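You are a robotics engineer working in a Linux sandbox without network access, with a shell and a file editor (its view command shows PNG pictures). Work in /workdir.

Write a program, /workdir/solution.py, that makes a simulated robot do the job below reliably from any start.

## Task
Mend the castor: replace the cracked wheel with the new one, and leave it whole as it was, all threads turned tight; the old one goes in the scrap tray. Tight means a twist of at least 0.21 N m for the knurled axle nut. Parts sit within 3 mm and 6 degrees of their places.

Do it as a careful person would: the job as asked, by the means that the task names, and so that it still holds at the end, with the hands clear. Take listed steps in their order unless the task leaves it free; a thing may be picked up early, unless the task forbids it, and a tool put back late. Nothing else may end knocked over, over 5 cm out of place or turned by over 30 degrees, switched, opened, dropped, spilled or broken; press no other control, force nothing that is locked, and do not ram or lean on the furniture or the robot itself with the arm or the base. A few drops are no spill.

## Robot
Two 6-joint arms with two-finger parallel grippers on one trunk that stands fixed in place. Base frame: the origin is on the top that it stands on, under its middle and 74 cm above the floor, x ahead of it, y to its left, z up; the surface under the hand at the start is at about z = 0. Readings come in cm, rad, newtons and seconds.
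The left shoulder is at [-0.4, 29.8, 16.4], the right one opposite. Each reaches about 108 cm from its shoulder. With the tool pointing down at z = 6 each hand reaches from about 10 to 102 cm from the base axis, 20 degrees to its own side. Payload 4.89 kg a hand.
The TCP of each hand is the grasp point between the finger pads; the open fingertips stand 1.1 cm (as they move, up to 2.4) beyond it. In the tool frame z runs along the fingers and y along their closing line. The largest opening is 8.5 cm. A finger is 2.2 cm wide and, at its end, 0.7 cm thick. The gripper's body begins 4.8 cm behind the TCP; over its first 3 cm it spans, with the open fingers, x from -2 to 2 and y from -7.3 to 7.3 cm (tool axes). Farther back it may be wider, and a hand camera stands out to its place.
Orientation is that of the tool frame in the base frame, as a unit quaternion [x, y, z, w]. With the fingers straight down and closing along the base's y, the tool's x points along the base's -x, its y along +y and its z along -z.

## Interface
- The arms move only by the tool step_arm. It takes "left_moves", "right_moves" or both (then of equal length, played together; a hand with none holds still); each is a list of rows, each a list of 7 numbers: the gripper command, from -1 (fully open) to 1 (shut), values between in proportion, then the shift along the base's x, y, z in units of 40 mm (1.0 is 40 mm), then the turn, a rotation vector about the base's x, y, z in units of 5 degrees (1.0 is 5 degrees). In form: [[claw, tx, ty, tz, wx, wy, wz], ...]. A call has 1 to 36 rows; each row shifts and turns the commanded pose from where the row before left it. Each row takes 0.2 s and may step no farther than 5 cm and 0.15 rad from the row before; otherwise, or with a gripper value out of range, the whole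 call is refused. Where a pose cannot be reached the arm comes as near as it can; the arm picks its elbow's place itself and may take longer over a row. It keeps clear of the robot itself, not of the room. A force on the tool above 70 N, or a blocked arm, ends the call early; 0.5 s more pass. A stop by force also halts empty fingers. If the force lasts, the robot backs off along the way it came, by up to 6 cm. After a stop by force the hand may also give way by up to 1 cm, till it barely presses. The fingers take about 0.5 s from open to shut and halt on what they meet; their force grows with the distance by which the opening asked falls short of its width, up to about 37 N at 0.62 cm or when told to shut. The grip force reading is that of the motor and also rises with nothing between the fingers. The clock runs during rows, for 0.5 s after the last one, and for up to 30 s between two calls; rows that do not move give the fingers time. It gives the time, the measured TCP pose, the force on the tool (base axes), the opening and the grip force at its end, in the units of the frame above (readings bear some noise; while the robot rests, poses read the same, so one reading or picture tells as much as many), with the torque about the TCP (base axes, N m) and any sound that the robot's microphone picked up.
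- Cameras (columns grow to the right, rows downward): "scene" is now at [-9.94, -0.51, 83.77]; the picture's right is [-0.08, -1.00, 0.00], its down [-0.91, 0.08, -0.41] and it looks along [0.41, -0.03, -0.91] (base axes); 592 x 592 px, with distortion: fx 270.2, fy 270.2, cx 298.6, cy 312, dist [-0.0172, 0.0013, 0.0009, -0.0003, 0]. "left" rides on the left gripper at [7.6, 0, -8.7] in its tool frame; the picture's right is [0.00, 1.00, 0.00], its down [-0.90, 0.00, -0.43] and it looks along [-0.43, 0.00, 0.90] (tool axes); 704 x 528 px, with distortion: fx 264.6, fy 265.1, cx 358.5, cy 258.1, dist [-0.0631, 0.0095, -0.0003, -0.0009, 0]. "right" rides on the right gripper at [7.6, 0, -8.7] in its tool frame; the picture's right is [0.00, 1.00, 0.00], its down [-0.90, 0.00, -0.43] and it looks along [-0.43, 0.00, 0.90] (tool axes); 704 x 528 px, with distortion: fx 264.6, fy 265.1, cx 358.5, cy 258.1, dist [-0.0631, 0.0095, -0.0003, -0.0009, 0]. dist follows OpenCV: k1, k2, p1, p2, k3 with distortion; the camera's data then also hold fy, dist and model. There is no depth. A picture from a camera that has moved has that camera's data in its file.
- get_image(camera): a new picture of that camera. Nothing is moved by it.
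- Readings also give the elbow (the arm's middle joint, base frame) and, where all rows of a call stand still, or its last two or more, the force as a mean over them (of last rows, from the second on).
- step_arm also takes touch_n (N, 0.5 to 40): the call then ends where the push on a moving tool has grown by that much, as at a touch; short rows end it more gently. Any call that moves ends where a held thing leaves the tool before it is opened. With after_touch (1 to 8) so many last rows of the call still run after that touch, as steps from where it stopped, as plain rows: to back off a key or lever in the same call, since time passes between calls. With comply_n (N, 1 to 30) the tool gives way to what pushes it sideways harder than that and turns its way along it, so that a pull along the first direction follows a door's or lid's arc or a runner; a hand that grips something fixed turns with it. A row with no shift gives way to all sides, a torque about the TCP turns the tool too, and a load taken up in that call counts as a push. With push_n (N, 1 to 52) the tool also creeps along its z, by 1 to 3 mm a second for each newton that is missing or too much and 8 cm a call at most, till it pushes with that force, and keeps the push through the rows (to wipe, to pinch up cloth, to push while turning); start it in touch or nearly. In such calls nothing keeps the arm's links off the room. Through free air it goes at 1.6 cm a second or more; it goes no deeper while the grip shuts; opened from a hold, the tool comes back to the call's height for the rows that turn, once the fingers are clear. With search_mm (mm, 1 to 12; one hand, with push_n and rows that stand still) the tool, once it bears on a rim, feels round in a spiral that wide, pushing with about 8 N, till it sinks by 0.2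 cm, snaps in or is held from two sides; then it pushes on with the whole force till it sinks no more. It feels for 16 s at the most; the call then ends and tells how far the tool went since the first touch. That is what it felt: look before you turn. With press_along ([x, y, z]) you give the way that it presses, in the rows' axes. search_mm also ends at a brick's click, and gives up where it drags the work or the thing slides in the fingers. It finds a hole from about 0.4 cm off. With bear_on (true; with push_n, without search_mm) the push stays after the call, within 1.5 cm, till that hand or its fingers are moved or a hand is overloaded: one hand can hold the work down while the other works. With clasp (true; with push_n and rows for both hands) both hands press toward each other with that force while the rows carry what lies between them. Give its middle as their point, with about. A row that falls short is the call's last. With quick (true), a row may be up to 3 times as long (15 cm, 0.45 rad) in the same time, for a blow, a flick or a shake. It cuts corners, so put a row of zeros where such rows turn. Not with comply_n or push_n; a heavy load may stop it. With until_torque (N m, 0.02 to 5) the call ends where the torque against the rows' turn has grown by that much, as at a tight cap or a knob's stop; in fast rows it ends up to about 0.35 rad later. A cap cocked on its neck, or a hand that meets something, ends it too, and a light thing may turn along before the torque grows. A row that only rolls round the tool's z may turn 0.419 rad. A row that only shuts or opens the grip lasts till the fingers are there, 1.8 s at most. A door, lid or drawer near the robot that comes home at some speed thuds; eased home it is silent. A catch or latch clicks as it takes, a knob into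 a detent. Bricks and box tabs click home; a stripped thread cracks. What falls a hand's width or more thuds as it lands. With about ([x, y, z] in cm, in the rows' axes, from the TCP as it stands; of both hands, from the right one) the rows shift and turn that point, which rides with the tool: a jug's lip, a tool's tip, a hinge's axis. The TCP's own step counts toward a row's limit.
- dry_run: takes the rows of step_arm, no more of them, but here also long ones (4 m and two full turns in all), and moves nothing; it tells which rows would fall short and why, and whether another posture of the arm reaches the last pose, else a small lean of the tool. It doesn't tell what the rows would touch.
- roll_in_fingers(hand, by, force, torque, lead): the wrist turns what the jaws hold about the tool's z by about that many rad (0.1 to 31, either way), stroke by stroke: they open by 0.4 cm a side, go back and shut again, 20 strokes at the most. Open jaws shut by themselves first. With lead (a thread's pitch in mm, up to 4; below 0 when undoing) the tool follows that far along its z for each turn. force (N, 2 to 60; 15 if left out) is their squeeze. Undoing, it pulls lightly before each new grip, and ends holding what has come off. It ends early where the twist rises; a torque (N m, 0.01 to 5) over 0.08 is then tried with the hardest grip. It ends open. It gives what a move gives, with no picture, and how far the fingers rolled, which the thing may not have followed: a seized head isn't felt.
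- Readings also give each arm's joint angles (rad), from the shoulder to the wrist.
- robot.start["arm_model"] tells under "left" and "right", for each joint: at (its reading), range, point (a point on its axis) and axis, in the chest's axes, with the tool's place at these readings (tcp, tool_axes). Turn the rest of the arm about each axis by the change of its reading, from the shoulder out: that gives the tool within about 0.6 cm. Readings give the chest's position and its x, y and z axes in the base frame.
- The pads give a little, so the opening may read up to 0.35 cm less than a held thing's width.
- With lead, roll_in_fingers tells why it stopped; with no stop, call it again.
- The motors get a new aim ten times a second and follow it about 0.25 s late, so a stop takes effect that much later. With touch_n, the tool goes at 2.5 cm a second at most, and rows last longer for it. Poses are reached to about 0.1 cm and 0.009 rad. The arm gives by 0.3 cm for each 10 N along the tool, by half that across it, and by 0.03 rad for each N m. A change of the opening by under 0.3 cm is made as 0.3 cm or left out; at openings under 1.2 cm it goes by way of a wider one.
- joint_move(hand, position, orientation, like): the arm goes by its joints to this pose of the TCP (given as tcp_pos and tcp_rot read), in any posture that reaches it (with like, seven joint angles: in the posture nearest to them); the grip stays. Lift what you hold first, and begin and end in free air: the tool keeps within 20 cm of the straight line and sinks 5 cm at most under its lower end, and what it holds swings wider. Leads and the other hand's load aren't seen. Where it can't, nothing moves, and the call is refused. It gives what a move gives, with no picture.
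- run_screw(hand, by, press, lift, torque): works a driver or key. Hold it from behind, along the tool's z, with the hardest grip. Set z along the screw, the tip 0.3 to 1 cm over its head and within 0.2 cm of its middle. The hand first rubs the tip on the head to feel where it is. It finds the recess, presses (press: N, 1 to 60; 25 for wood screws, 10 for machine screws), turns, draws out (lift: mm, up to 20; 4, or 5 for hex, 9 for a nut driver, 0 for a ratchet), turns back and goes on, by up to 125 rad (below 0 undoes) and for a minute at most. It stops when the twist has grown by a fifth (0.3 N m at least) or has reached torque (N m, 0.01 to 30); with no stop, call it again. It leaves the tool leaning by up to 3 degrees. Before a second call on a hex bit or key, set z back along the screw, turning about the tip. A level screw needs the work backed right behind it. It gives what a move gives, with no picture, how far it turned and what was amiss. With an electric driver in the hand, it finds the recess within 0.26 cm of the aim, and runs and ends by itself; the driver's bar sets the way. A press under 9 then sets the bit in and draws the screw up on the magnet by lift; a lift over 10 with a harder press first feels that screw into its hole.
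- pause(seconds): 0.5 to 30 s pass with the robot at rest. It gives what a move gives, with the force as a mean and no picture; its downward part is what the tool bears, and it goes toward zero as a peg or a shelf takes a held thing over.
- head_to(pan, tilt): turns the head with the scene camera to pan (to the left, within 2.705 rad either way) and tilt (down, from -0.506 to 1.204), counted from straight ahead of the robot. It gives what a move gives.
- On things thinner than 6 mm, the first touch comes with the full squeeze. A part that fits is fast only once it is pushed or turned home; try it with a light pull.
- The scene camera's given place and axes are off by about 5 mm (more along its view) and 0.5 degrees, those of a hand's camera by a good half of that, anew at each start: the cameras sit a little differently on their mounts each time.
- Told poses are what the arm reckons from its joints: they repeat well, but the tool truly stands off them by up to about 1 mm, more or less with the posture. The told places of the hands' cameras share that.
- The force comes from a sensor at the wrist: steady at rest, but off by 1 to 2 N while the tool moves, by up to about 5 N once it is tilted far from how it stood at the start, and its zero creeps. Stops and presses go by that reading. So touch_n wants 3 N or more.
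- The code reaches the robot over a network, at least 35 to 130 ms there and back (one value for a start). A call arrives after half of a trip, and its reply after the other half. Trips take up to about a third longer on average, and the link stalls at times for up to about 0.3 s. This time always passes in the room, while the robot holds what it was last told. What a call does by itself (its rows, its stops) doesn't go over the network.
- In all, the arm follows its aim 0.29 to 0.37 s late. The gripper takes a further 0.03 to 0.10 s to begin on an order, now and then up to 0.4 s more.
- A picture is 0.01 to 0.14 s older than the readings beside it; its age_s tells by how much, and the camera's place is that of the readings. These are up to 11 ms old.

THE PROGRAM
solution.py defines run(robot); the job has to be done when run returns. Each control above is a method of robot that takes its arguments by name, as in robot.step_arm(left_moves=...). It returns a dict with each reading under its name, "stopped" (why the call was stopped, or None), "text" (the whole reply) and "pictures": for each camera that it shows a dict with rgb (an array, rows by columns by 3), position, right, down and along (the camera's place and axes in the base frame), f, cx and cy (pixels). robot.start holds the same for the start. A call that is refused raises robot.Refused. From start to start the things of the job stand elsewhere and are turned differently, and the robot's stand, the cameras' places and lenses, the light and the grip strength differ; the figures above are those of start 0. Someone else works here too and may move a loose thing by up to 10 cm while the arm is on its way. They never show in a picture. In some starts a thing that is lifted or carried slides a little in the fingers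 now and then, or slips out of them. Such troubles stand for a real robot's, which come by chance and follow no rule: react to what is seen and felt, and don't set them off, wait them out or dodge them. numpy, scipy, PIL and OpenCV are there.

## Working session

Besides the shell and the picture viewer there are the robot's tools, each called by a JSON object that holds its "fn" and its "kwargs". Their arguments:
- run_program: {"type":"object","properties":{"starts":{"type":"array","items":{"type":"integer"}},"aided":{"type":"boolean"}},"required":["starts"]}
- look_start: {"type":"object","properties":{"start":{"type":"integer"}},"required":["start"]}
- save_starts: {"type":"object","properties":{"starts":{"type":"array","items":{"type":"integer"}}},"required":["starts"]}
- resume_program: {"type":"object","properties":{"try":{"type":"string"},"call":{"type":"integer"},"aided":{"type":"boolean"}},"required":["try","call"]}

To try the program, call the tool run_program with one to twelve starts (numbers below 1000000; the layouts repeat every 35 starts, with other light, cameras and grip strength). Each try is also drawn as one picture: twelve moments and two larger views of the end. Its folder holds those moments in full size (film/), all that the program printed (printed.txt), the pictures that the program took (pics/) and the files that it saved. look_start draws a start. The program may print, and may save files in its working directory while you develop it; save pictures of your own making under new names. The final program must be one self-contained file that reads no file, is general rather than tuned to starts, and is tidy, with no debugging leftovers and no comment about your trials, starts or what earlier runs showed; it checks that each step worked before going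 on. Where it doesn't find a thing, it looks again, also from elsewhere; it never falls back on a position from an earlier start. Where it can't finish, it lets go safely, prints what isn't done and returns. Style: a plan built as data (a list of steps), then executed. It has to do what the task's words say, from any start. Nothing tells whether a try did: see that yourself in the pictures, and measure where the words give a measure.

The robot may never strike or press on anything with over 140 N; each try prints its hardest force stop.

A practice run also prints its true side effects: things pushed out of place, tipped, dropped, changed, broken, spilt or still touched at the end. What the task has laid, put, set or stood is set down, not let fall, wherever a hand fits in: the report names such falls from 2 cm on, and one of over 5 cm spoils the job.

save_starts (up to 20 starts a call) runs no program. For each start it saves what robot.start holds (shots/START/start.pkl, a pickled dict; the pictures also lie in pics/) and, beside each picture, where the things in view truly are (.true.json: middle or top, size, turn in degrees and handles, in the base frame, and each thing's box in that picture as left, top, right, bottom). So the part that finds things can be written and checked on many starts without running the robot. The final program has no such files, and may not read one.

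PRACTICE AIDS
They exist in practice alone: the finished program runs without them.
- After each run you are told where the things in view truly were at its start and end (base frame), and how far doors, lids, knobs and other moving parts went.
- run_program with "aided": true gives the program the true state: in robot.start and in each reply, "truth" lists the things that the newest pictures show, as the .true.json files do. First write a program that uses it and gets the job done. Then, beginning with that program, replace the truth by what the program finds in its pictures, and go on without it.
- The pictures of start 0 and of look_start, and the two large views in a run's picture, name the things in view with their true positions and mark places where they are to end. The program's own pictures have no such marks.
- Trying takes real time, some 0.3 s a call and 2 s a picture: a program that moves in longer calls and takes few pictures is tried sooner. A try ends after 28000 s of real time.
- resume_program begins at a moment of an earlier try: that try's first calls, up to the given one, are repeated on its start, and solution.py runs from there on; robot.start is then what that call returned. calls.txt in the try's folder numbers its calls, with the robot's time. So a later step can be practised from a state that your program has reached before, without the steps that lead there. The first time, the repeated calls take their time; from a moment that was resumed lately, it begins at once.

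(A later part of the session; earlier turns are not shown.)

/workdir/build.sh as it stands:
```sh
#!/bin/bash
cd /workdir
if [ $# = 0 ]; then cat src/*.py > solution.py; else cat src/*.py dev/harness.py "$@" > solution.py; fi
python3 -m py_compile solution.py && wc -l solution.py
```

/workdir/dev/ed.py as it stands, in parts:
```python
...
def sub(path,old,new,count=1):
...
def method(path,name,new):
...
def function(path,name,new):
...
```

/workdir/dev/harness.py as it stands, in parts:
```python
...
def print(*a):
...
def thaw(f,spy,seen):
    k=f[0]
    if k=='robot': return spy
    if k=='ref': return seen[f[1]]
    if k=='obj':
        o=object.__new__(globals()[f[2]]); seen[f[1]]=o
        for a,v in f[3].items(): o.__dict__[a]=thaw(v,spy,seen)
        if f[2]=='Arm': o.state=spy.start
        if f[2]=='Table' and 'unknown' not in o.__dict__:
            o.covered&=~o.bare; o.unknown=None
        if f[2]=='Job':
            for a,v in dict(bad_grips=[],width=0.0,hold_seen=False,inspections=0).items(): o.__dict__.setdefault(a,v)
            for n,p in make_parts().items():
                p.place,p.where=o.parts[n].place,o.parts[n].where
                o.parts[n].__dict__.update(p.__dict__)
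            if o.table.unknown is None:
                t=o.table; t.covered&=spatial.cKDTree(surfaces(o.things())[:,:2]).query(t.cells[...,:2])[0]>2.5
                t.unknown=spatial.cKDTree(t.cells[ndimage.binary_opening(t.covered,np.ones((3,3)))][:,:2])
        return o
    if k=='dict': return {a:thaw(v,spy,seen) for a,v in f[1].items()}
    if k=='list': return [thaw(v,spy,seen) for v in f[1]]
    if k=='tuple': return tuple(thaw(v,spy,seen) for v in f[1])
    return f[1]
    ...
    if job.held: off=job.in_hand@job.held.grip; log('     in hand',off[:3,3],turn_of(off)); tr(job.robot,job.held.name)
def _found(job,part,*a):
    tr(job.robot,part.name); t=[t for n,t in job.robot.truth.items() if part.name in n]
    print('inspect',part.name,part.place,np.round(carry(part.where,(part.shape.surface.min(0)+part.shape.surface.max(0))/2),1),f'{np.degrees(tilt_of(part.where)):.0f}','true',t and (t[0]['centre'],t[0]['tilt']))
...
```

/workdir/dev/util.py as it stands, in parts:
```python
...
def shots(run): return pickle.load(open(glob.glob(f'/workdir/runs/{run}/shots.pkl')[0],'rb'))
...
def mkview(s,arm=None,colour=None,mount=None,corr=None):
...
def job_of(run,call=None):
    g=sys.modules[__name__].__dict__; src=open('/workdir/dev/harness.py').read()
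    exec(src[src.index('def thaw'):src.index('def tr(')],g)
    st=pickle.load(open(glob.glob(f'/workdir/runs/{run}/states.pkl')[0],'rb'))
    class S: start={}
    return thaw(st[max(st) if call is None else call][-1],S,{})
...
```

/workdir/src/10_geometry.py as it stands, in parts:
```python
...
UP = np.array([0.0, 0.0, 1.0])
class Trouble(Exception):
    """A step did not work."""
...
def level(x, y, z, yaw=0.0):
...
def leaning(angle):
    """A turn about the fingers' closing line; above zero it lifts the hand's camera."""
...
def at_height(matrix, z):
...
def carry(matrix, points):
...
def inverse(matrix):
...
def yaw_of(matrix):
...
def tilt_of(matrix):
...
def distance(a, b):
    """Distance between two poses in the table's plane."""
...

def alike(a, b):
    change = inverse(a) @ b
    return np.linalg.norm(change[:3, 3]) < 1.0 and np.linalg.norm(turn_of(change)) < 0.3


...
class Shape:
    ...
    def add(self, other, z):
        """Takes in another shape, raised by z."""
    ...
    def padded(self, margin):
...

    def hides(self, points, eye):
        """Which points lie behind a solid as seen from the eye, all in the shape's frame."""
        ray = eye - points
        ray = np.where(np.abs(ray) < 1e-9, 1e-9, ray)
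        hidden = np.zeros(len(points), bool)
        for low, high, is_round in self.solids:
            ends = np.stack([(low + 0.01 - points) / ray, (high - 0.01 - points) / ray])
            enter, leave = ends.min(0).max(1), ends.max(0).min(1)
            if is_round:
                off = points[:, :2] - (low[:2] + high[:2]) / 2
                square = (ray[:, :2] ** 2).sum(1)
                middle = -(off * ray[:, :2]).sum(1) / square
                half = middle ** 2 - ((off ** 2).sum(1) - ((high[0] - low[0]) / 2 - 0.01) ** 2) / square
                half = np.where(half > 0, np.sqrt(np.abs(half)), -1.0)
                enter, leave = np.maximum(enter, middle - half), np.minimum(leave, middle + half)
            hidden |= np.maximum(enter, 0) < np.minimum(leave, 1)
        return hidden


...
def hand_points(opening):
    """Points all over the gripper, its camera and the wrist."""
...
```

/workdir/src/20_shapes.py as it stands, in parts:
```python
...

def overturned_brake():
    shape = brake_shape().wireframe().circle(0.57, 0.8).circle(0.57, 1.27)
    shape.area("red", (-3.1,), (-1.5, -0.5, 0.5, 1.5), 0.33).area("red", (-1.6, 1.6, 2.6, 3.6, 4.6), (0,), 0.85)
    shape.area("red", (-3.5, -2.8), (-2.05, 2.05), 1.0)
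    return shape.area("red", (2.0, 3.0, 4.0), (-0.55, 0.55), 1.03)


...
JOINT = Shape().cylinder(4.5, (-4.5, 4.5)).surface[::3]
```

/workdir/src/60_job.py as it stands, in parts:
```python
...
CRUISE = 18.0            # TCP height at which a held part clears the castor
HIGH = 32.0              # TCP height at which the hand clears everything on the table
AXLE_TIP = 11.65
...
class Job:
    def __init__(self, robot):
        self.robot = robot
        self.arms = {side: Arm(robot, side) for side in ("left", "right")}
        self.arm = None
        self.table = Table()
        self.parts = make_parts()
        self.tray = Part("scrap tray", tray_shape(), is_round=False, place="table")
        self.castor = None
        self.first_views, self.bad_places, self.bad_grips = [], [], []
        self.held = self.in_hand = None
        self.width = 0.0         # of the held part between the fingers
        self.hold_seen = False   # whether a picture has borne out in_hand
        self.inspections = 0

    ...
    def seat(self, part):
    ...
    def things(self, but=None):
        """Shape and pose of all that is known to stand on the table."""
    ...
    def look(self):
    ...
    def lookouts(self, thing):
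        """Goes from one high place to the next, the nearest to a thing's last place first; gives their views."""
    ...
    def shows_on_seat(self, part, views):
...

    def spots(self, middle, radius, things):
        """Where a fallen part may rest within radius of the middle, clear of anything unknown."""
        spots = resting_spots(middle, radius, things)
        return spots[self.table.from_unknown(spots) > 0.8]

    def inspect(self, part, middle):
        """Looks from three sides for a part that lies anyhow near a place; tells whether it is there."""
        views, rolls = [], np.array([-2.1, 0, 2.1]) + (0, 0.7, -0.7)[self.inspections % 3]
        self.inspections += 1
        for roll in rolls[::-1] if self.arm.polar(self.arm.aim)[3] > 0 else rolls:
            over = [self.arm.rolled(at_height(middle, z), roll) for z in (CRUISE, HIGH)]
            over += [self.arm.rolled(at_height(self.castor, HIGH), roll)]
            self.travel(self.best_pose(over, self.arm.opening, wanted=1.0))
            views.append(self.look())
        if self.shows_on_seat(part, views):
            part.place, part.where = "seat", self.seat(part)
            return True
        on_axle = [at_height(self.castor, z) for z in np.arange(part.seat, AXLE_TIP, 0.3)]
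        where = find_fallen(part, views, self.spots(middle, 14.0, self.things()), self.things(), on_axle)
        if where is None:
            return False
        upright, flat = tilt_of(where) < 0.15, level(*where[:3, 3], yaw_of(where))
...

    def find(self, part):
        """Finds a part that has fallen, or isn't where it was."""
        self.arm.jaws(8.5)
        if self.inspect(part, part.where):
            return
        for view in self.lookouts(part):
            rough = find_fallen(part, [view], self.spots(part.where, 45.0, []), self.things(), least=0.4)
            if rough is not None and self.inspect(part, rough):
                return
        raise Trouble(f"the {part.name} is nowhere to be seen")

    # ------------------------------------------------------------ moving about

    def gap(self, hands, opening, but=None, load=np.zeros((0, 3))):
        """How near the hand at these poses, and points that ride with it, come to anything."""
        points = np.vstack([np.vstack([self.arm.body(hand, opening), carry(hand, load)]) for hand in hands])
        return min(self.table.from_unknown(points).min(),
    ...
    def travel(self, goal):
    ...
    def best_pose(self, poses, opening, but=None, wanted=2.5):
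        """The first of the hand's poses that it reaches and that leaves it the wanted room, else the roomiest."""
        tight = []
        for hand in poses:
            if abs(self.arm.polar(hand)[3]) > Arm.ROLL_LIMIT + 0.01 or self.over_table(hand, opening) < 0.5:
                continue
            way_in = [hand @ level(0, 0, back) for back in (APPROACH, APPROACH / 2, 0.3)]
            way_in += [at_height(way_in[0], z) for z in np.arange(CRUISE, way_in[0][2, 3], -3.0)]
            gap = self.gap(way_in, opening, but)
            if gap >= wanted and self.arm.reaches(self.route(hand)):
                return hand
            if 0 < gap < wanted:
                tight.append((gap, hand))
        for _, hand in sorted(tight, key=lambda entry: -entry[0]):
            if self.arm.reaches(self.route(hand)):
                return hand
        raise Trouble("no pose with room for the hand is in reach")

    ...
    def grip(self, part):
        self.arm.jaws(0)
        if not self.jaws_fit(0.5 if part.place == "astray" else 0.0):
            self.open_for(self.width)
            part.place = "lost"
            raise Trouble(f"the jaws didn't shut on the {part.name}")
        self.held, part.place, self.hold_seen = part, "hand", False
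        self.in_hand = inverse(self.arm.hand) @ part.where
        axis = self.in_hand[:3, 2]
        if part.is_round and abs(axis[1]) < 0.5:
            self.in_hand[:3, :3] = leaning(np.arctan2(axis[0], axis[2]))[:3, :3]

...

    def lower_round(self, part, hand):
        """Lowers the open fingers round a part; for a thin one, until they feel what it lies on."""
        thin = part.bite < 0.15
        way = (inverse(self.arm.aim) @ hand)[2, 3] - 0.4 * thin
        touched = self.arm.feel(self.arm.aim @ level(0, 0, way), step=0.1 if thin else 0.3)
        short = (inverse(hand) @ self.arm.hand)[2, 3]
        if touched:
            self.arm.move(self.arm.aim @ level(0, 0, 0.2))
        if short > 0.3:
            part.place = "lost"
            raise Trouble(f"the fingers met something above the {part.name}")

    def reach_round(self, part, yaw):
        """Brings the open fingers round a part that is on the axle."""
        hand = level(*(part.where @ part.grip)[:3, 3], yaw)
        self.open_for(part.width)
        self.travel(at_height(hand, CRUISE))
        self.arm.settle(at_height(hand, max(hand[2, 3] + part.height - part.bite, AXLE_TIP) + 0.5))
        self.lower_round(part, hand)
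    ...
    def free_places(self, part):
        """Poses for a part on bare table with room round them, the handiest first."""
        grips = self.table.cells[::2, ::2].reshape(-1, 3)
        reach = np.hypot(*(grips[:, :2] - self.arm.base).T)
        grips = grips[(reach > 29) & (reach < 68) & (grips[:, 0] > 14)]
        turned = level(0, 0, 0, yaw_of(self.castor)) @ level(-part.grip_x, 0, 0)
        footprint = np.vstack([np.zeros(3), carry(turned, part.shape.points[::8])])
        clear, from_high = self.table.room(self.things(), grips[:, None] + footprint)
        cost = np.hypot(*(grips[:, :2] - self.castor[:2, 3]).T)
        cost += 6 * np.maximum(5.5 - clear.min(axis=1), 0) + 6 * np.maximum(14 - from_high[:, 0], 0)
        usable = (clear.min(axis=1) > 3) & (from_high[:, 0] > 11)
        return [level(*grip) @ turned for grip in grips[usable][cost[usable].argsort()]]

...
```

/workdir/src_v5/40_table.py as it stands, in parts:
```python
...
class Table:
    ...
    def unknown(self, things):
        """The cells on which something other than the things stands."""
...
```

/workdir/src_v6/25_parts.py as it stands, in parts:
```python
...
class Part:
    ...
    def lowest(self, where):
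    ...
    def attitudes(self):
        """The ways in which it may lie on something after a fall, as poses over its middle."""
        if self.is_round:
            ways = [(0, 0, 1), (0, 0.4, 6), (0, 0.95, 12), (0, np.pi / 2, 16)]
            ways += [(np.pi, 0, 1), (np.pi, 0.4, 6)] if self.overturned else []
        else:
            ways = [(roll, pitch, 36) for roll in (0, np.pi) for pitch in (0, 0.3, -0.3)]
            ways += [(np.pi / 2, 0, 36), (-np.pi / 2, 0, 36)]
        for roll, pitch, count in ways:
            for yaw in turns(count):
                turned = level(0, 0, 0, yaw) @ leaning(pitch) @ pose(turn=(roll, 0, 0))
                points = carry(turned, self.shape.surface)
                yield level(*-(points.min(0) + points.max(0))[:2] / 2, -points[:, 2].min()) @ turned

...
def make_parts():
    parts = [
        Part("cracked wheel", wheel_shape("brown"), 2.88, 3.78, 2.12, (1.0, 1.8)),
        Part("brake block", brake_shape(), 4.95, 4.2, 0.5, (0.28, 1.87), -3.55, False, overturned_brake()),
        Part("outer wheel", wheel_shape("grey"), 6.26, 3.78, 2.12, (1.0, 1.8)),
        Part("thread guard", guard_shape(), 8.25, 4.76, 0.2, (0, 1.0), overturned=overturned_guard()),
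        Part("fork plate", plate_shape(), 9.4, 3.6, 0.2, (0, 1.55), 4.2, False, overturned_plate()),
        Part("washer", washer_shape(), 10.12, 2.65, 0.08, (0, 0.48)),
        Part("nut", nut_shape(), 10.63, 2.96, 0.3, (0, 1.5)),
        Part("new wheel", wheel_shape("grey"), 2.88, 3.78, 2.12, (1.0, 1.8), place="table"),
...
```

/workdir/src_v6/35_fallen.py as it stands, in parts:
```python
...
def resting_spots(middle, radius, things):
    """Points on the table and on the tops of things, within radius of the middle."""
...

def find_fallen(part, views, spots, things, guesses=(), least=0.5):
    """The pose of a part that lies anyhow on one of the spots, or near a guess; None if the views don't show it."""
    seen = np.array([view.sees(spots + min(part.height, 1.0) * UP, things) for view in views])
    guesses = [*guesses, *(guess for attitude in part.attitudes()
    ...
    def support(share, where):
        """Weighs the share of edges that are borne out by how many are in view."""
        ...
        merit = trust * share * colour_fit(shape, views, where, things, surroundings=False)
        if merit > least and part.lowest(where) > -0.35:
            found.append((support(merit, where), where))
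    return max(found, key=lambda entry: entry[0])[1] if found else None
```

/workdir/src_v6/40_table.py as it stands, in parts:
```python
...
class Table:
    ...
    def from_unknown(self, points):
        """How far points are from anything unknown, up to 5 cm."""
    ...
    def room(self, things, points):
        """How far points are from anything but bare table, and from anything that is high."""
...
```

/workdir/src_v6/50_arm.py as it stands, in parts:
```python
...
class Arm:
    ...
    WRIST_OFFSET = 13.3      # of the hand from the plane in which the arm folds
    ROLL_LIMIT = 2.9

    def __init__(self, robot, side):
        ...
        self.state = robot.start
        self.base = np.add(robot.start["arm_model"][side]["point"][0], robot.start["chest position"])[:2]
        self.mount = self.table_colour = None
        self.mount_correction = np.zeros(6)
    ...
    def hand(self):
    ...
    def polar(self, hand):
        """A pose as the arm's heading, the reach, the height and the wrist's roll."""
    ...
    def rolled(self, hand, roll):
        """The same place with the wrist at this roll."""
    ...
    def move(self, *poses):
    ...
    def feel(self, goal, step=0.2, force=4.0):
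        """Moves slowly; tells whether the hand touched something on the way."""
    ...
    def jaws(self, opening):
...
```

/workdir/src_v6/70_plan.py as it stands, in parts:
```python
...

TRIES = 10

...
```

View /tmp/a.png

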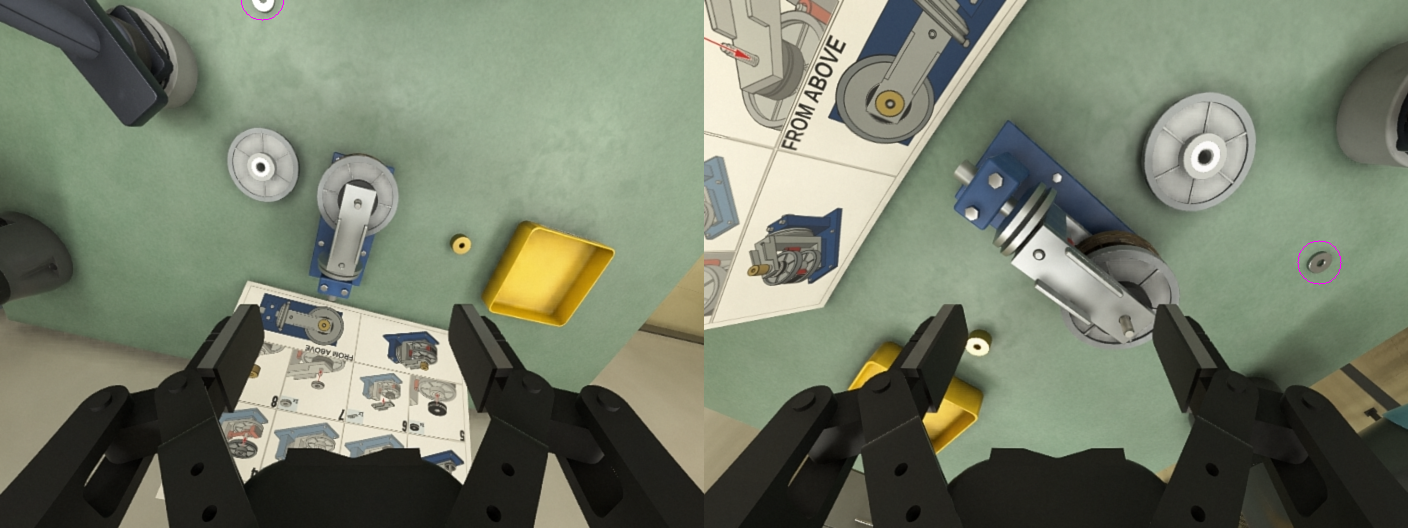

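```bash
cd /workdir && cp -r src src_v7 && cat > dev/x1.py <<'EOF'
import sys; sys.path.insert(0,'/workdir/dev')
from ed import *
# brake: either face up
function('20','overturned_brake','')
sub('25',"(0.28, 1.87), -3.55, False, overturned_brake()),","(0.28, 1.87), -3.55, False),")
sub('25','''            ways = [(roll, pitch, 36) for roll in (0, np.pi) for pitch in (0, 0.3, -0.3)]
            ways += [(np.pi / 2, 0, 36), (-np.pi / 2, 0, 36)]
''','''            ways = [(0, 0, 36), (0, 0.3, 36), (0, -0.3, 36), (np.pi / 2, 0, 36), (-np.pi / 2, 0, 36)]
            ways += [(np.pi, pitch, 36) for pitch in (0, 0.3, -0.3)] if self.overturned else []
''')
# burial check
sub('10','''    def hides(self, points, eye):''','''    def contains(self, points):
        return self.hides(points, points + 1e-3 * UP)

    def hides(self, points, eye):''')
sub('35','''def find_fallen(part, views, spots, things, guesses=(), least=0.5):
    """The pose of a part that lies anyhow on one of the spots, or near a guess; None if the views don't show it."""
''','''def is_sunk(part, where, things):
    """Whether a part in this pose would reach into the table or well into a thing."""
    points = carry(where, part.shape.surface)
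    inside = sum(shape.padded(-0.1).contains(carry(inverse(at), points)).mean() for shape, at in things)
    return inside > 0.3 or part.lowest(where) < -0.35


def find_fallen(part, views, spots, things, guesses=(), least=0.5):
    """Poses in which the views show a part lying anyhow, on one of the spots or near a guess; the best first."""
''')
sub('35','''        if merit > least and part.lowest(where) > -0.35:
            found.append((support(merit, where), where))
    return max(found, key=lambda entry: entry[0])[1] if found else None
''','''        if merit > least and not is_sunk(part, where, things):
            found.append((support(merit, where), where))
    return [where for _, where in sorted(found, key=lambda entry: -entry[0])]
''')
sub('10','''def alike(a, b):''','''def clear_of(points, poses, margin):
    """Which points are farther than the margin from all these poses, in the table's plane."""
    return np.all([np.hypot(*(points - where[:3, 3])[:, :2].T) > margin for where in poses]
                  + [np.ones(len(points), bool)], axis=0)


def alike(a, b):''')
method('60','spots','''
    def spots(self, middle, radius, things):
        """Where a fallen part may rest within radius of the middle, clear of anything unknown."""
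        spots = resting_spots(middle, radius, things)
        return spots[(self.table.from_unknown(spots) > 0.8) & clear_of(spots, self.doubted(), 1.5)]

    def doubted(self):
        """Places at which the missing part was seen more than once and yet wasn't to be had."""
        return [where for where in self.sightings if sum(distance(where, other) < 1 for other in self.sightings) > 1]

    def views_round(self, middle):
        """Looks at a place from three sides, other ones each time."""
        views, rolls = [], np.array([-2.1, 0, 2.1]) + (0, 0.7, -0.7)[self.inspections % 3]
        self.inspections += 1
        for roll in rolls[::-1] if self.arm.polar(self.arm.aim)[3] > 0 else rolls:
            over = [self.arm.rolled(at_height(middle, z), roll) for z in (CRUISE, HIGH)]
            over += [self.arm.rolled(at_height(self.castor, HIGH), roll)]
            self.travel(self.best_pose(over, self.arm.opening, wanted=1.0))
            views.append(self.look())
        return views
''')
method('60','inspect','''
    def inspect(self, part, middle, views):
        """Tells whether the views show a part lying anyhow near a place, and notes where."""
        if self.shows_on_seat(part, views):
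            part.place, part.where = "seat", self.seat(part)
            return True
        on_axle = [at_height(self.castor, z) for z in np.arange(part.seat, AXLE_TIP, 0.3)]
        found = find_fallen(part, views, self.spots(middle, 14.0, self.things()), self.things(), on_axle)
        where = next((where for where in found if all(distance(where, other) > 1 for other in self.doubted())), None)
        if where is None:
            return False
        self.sightings.append(where)
        upright, flat = tilt_of(where) < 0.15, level(*where[:3, 3], yaw_of(where))
        if upright and distance(where, self.castor) < 0.4:
            part.place, part.where = "axle", level(*self.castor[:2, 3], max(where[2, 3], part.seat), yaw_of(where))
        elif upright and where[2, 3] < 0.2:
            clear = self.table.room(self.things(), carry(flat, part.shape.points))[0].min() > 1.5
            part.place, part.where = "table" if clear else "astray", at_height(flat, 0)
        else:
            part.place, part.where = "astray", flat if tilt_of(where) < 0.08 else where
        return True
''')
method('60','find','''
    def find(self, part):
        """Finds a part that has fallen, or isn't where it was."""
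        self.arm.jaws(8.5)
        searched, near = [part.where], self.views_round(part.where)
        if self.inspect(part, part.where, near):
            return
        for views in itertools.chain([near], ([view] for view in self.lookouts(part))):
            spots = self.spots(part.where, 50.0, [])
            for rough in find_fallen(part, views, spots[clear_of(spots, searched, 8)], self.things(), least=0.4)[:1]:
                searched.append(rough)
                if self.inspect(part, rough, self.views_round(rough)):
                    return
        self.sightings.clear()
        raise Trouble(f"the {part.name} is nowhere to be seen")
''')
sub('60',"self.first_views, self.bad_places, self.bad_grips = [], [], []","self.first_views, self.bad_places, self.bad_grips, self.sightings = [], [], [], []")
sub('60','''        self.held, part.place, self.hold_seen = part, "hand", False
''','''        self.held, part.place, self.hold_seen = part, "hand", False
        self.sightings.clear()
''')
# folded arm
method('50','body','''
    def wrist(self, hand):
        """The joint at the end of the forearm, in the hand's plane, and the way from there to the forearm."""
        last = carry(hand, (0, 0, 24.2))
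        sideways = self.sign * level(0, 0, 0, self.polar(level(*last))[0])[:3, 1]
        link = self.sign * np.cross(sideways, hand[:3, 2])
        return last - 10 * link / np.linalg.norm(link), sideways

    def body(self, hand, opening):
        """Points all over the hand and the joints behind it."""
        joint, sideways = self.wrist(hand)
        return np.vstack([carry(hand, hand_points(round(opening, 1))), joint + JOINT, joint + 12.7 * sideways + JOINT])

    def room_to_fold(self, hand):
        """How much nearer to the shoulder the wrist could come."""
        joint, sideways = self.wrist(hand)
        return np.linalg.norm(np.cross(joint - self.shoulder, sideways)) - self.TIGHTEST_FOLD
''')
sub('50','''        self.base = np.add(robot.start["arm_model"][side]["point"][0], robot.start["chest position"])[:2]
''','''        self.shoulder = np.add(robot.start["arm_model"][side]["point"][0], robot.start["chest position"])
        self.base = self.shoulder[:2]
''')
sub('50','''    ROLL_LIMIT = 2.9
''','''    TIGHTEST_FOLD = 15.0     # least distance from the shoulder to the wrist
    ROLL_LIMIT = 2.9
''')
sub('60','''            gap = self.gap(way_in, opening, but)
''','''            gap = min(self.gap(way_in, opening, but), *map(self.arm.room_to_fold, way_in))
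''')
method('60','lower_round','''
    def lower_round(self, part, hand):
        """Lowers the open fingers round a part; for a thin one, until they feel what it lies on."""
        thin = part.bite < 0.15
        for _ in range(3):
            way = (inverse(self.arm.aim) @ hand)[2, 3] - 0.4 * thin
            touched = self.arm.feel(self.arm.aim @ level(0, 0, way), step=0.1 if thin else 0.3)
            short = (inverse(hand) @ self.arm.hand)[2, 3]
            if touched:
                self.arm.move(self.arm.aim @ level(0, 0, 0.2))
            if short < 0.3:
                return
            if touched:
                break
            self.arm.aim = self.arm.hand
        part.place = "lost"
        raise Trouble(f"the fingers didn't get down round the {part.name}")
''')
sub('60','6 * np.maximum(14 - from_high[:, 0], 0)','3 * np.maximum(20 - from_high[:, 0], 0)')
sub('70','TRIES = 10','TRIES = 14')
EOF
python3 dev/x1.py && sed -i "s/dict(bad_grips=\[\],/dict(sightings=[],bad_grips=[],/; s/        if f\[2\]=='Arm': o.state=spy.start/        if f[2]=='Arm': o.state=spy.start; o.__dict__.setdefault('shoulder',np.r_[o.base,16.4])/" dev/harness.py && ./build.sh dev/none.py && cat > dev/x2.py <<'EOF'
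import sys; sys.path.insert(0,'/workdir/dev')
import util; from util import *
job=job_of('033_start103',350)
print('fold',job.arm.room_to_fold(level(19.83,-9.48,3.25,0.786)@leaning(-0.405)), job.arm.room_to_fold(level(15.09,-13.95,2.7,0.786)))
for run in ['033_start103','033_start105','033_start108','033_start111','032_start121','033_start112']:
    job=job_of(run,22 if run!='x' else 0); out=[]
    for n in ['nut','washer','fork plate','thread guard','outer wheel','brake block']:
        p=job.parts[n]; w=job.free_places(p)[0]; p.place,p.where='table',w
        g=(w@p.grip)[:3,3]; out.append(f'{n[:5]} {g[0]:.0f},{g[1]:.0f} high {job.table.room(job.things(p),g[None])[1][0]:.0f} clear {job.table.room(job.things(p),carry(w,p.shape.points))[0].min():.1f}')
    print(run,out)
job=job_of('033_start112',120); part=job.parts['washer']; S=shots('033_start112')
V=[mkview(S[i],job.arm) for i in (13,14,15)]; t=time.process_time()
sp=job.spots(part.where,50.0,[]); r=find_fallen(part,V,sp[clear_of(sp,[part.where],8)],job.things(),least=0.4); print([np.round(w[:3,3],1).tolist() for w in r],time.process_time()-t)
V=[mkview(S[i],job.arm) for i in (17,18,19)]; t=time.process_time()
print(job.inspect(part,level(20.2,8.1,0),V),part.where[:3,3],time.process_time()-t)
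EOF
python3 dev/x2.py
```

```text
1824 solution.py
fold -0.0822400798439471 4.405670842425749
033_start103 ['nut 35,-42 high 19 clear 5.7', 'washe 53,-34 high 20 clear 6.1', 'fork  45,-44 high 28 clear 5.2', 'threa 23,2 high 13 clear 7.7', 'outer 65,-36 high 21 clear 5.9', 'brake 51,-52 high 27 clear 5.9']
033_start105 ['nut 43,-36 high 20 clear 8.3', 'washe 35,-40 high 20 clear 6.2', 'fork  39,-48 high 22 clear 5.4', 'threa 51,-42 high 25 clear 5.4', 'outer 23,0 high 12 clear 5.2', 'brake 43,-26 high 16 clear 5.4']
033_start108 ['nut 47,-32 high 20 clear 12.3', 'washe 39,-38 high 20 clear 7.2', 'fork  45,-44 high 28 clear 5.4', 'threa 57,-32 high 21 clear 6.1', 'outer 23,0 high 12 clear 5.2', 'brake 39,-30 high 16 clear 4.2']
033_start111 ['nut 43,-30 high 16 clear 5.6', 'washe 51,-42 high 21 clear 6.6', 'fork  23,4 high 14 clear 7.5', 'threa 45,-52 high 25 clear 5.6', 'outer 63,-42 high 20 clear 5.7', 'brake 21,24 high 19 clear 6.1']
032_start121 ['nut 35,-36 high 21 clear 8.1', 'washe 43,-38 high 27 clear 5.5', 'fork  55,-34 high 25 clear 5.4', 'threa 39,-46 high 21 clear 5.3', 'outer 67,-24 high 20 clear 5.3', 'brake 53,-48 high 20 clear 5.5']
033_start112 ['nut 35,38 high 20 clear 8.2', 'washe 41,44 high 24 clear 5.7', 'fork  45,22 high 15 clear 6.3', 'threa 15,-22 high 20 clear 17.5', 'outer 41,56 high 21 clear 5.7', 'brake 19,-12 high 14 clear 6.1']
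[[1.8, 15.9, -0.0], [1.8, 16.0, -0.0], [1.7, 16.0, -0.1], [22.5, 5.7, 0.9], [37.8, -2.7, 1.4], [18.8, 9.0, 1.3], [19.0, 8.9, 1.0], [15.9, 8.8, 1.3], [21.5, 7.0, 1.2], [2.7, 15.4, 0.5], [2.4, 16.0, 0.5], [2.5, 15.7, 0.5]] 11.920299391
False [26.834 14.128 15.55 ] 8.150084909
```

```bash
cd /workdir && cat > dev/x1.py <<'EOF'
import sys; sys.path.insert(0,'/workdir/dev')
from ed import *
sub('60','''        cost += 6 * np.maximum(5.5 - clear.min(axis=1), 0) + 3 * np.maximum(20 - from_high[:, 0], 0)
''','''        cost += 6 * np.maximum(5.5 - clear.min(axis=1), 0)
        cost += 5 * np.maximum((15 if part.is_round else 20) - from_high[:, 0], 0)
''')
EOF
python3 dev/x1.py && sed -i '/^job=job_of(.033_start112.,120)/,$d' dev/x2.py && python3 dev/x2.py | cut -c1-260; sed -i "s/^def _found(job,part,\*a):/def _found(job,part,*a):/" dev/harness.py; ./build.sh dev/none.py
```

```text
fold -0.0822400798439471 4.405670842425749
033_start103 ['nut 35,-42 high 19 clear 5.7', 'washe 47,-22 high 14 clear 4.8', 'fork  51,-40 high 27 clear 6.6', 'threa 23,2 high 13 clear 7.7', 'outer 63,-30 high 15 clear 5.3', 'brake 57,-48 high 25 clear 5.4']
033_start105 ['nut 37,-34 high 15 clear 13.2', 'washe 43,-28 high 14 clear 5.7', 'fork  43,-40 high 24 clear 5.2', 'threa 21,0 high 12 clear 7.1', 'outer 33,-54 high 15 clear 6.1', 'brake 49,-48 high 27 clear 6.0']
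033_start108 ['nut 37,-34 high 15 clear 13.4', 'washe 45,-28 high 16 clear 7.2', 'fork  47,-38 high 24 clear 5.4', 'threa 23,4 high 13 clear 5.8', 'outer 57,-26 high 15 clear 5.3', 'brake 55,-44 high 27 clear 6.0']
033_start111 ['nut 43,-30 high 16 clear 5.6', 'washe 23,4 high 14 clear 8.0', 'fork  53,-42 high 21 clear 5.3', 'threa 23,22 high 16 clear 6.1', 'outer 35,-56 high 15 clear 5.3', 'brake 65,-42 high 21 clear 5.2']
032_start121 ['nut 33,-30 high 15 clear 6.4', 'washe 39,-36 high 23 clear 5.7', 'fork  47,-40 high 30 clear 5.4', 'threa 59,-24 high 16 clear 6.6', 'outer 35,-52 high 16 clear 6.0', 'brake 59,-36 high 25 clear 5.3']
033_start112 ['nut 37,32 high 16 clear 5.9', 'washe 43,26 high 15 clear 5.4', 'fork  37,44 high 20 clear 6.1', 'threa 17,-16 high 15 clear 12.7', 'outer 45,54 high 24 clear 6.0', 'brake 15,-24 high 21 clear 3.6']
1825 solution.py
```

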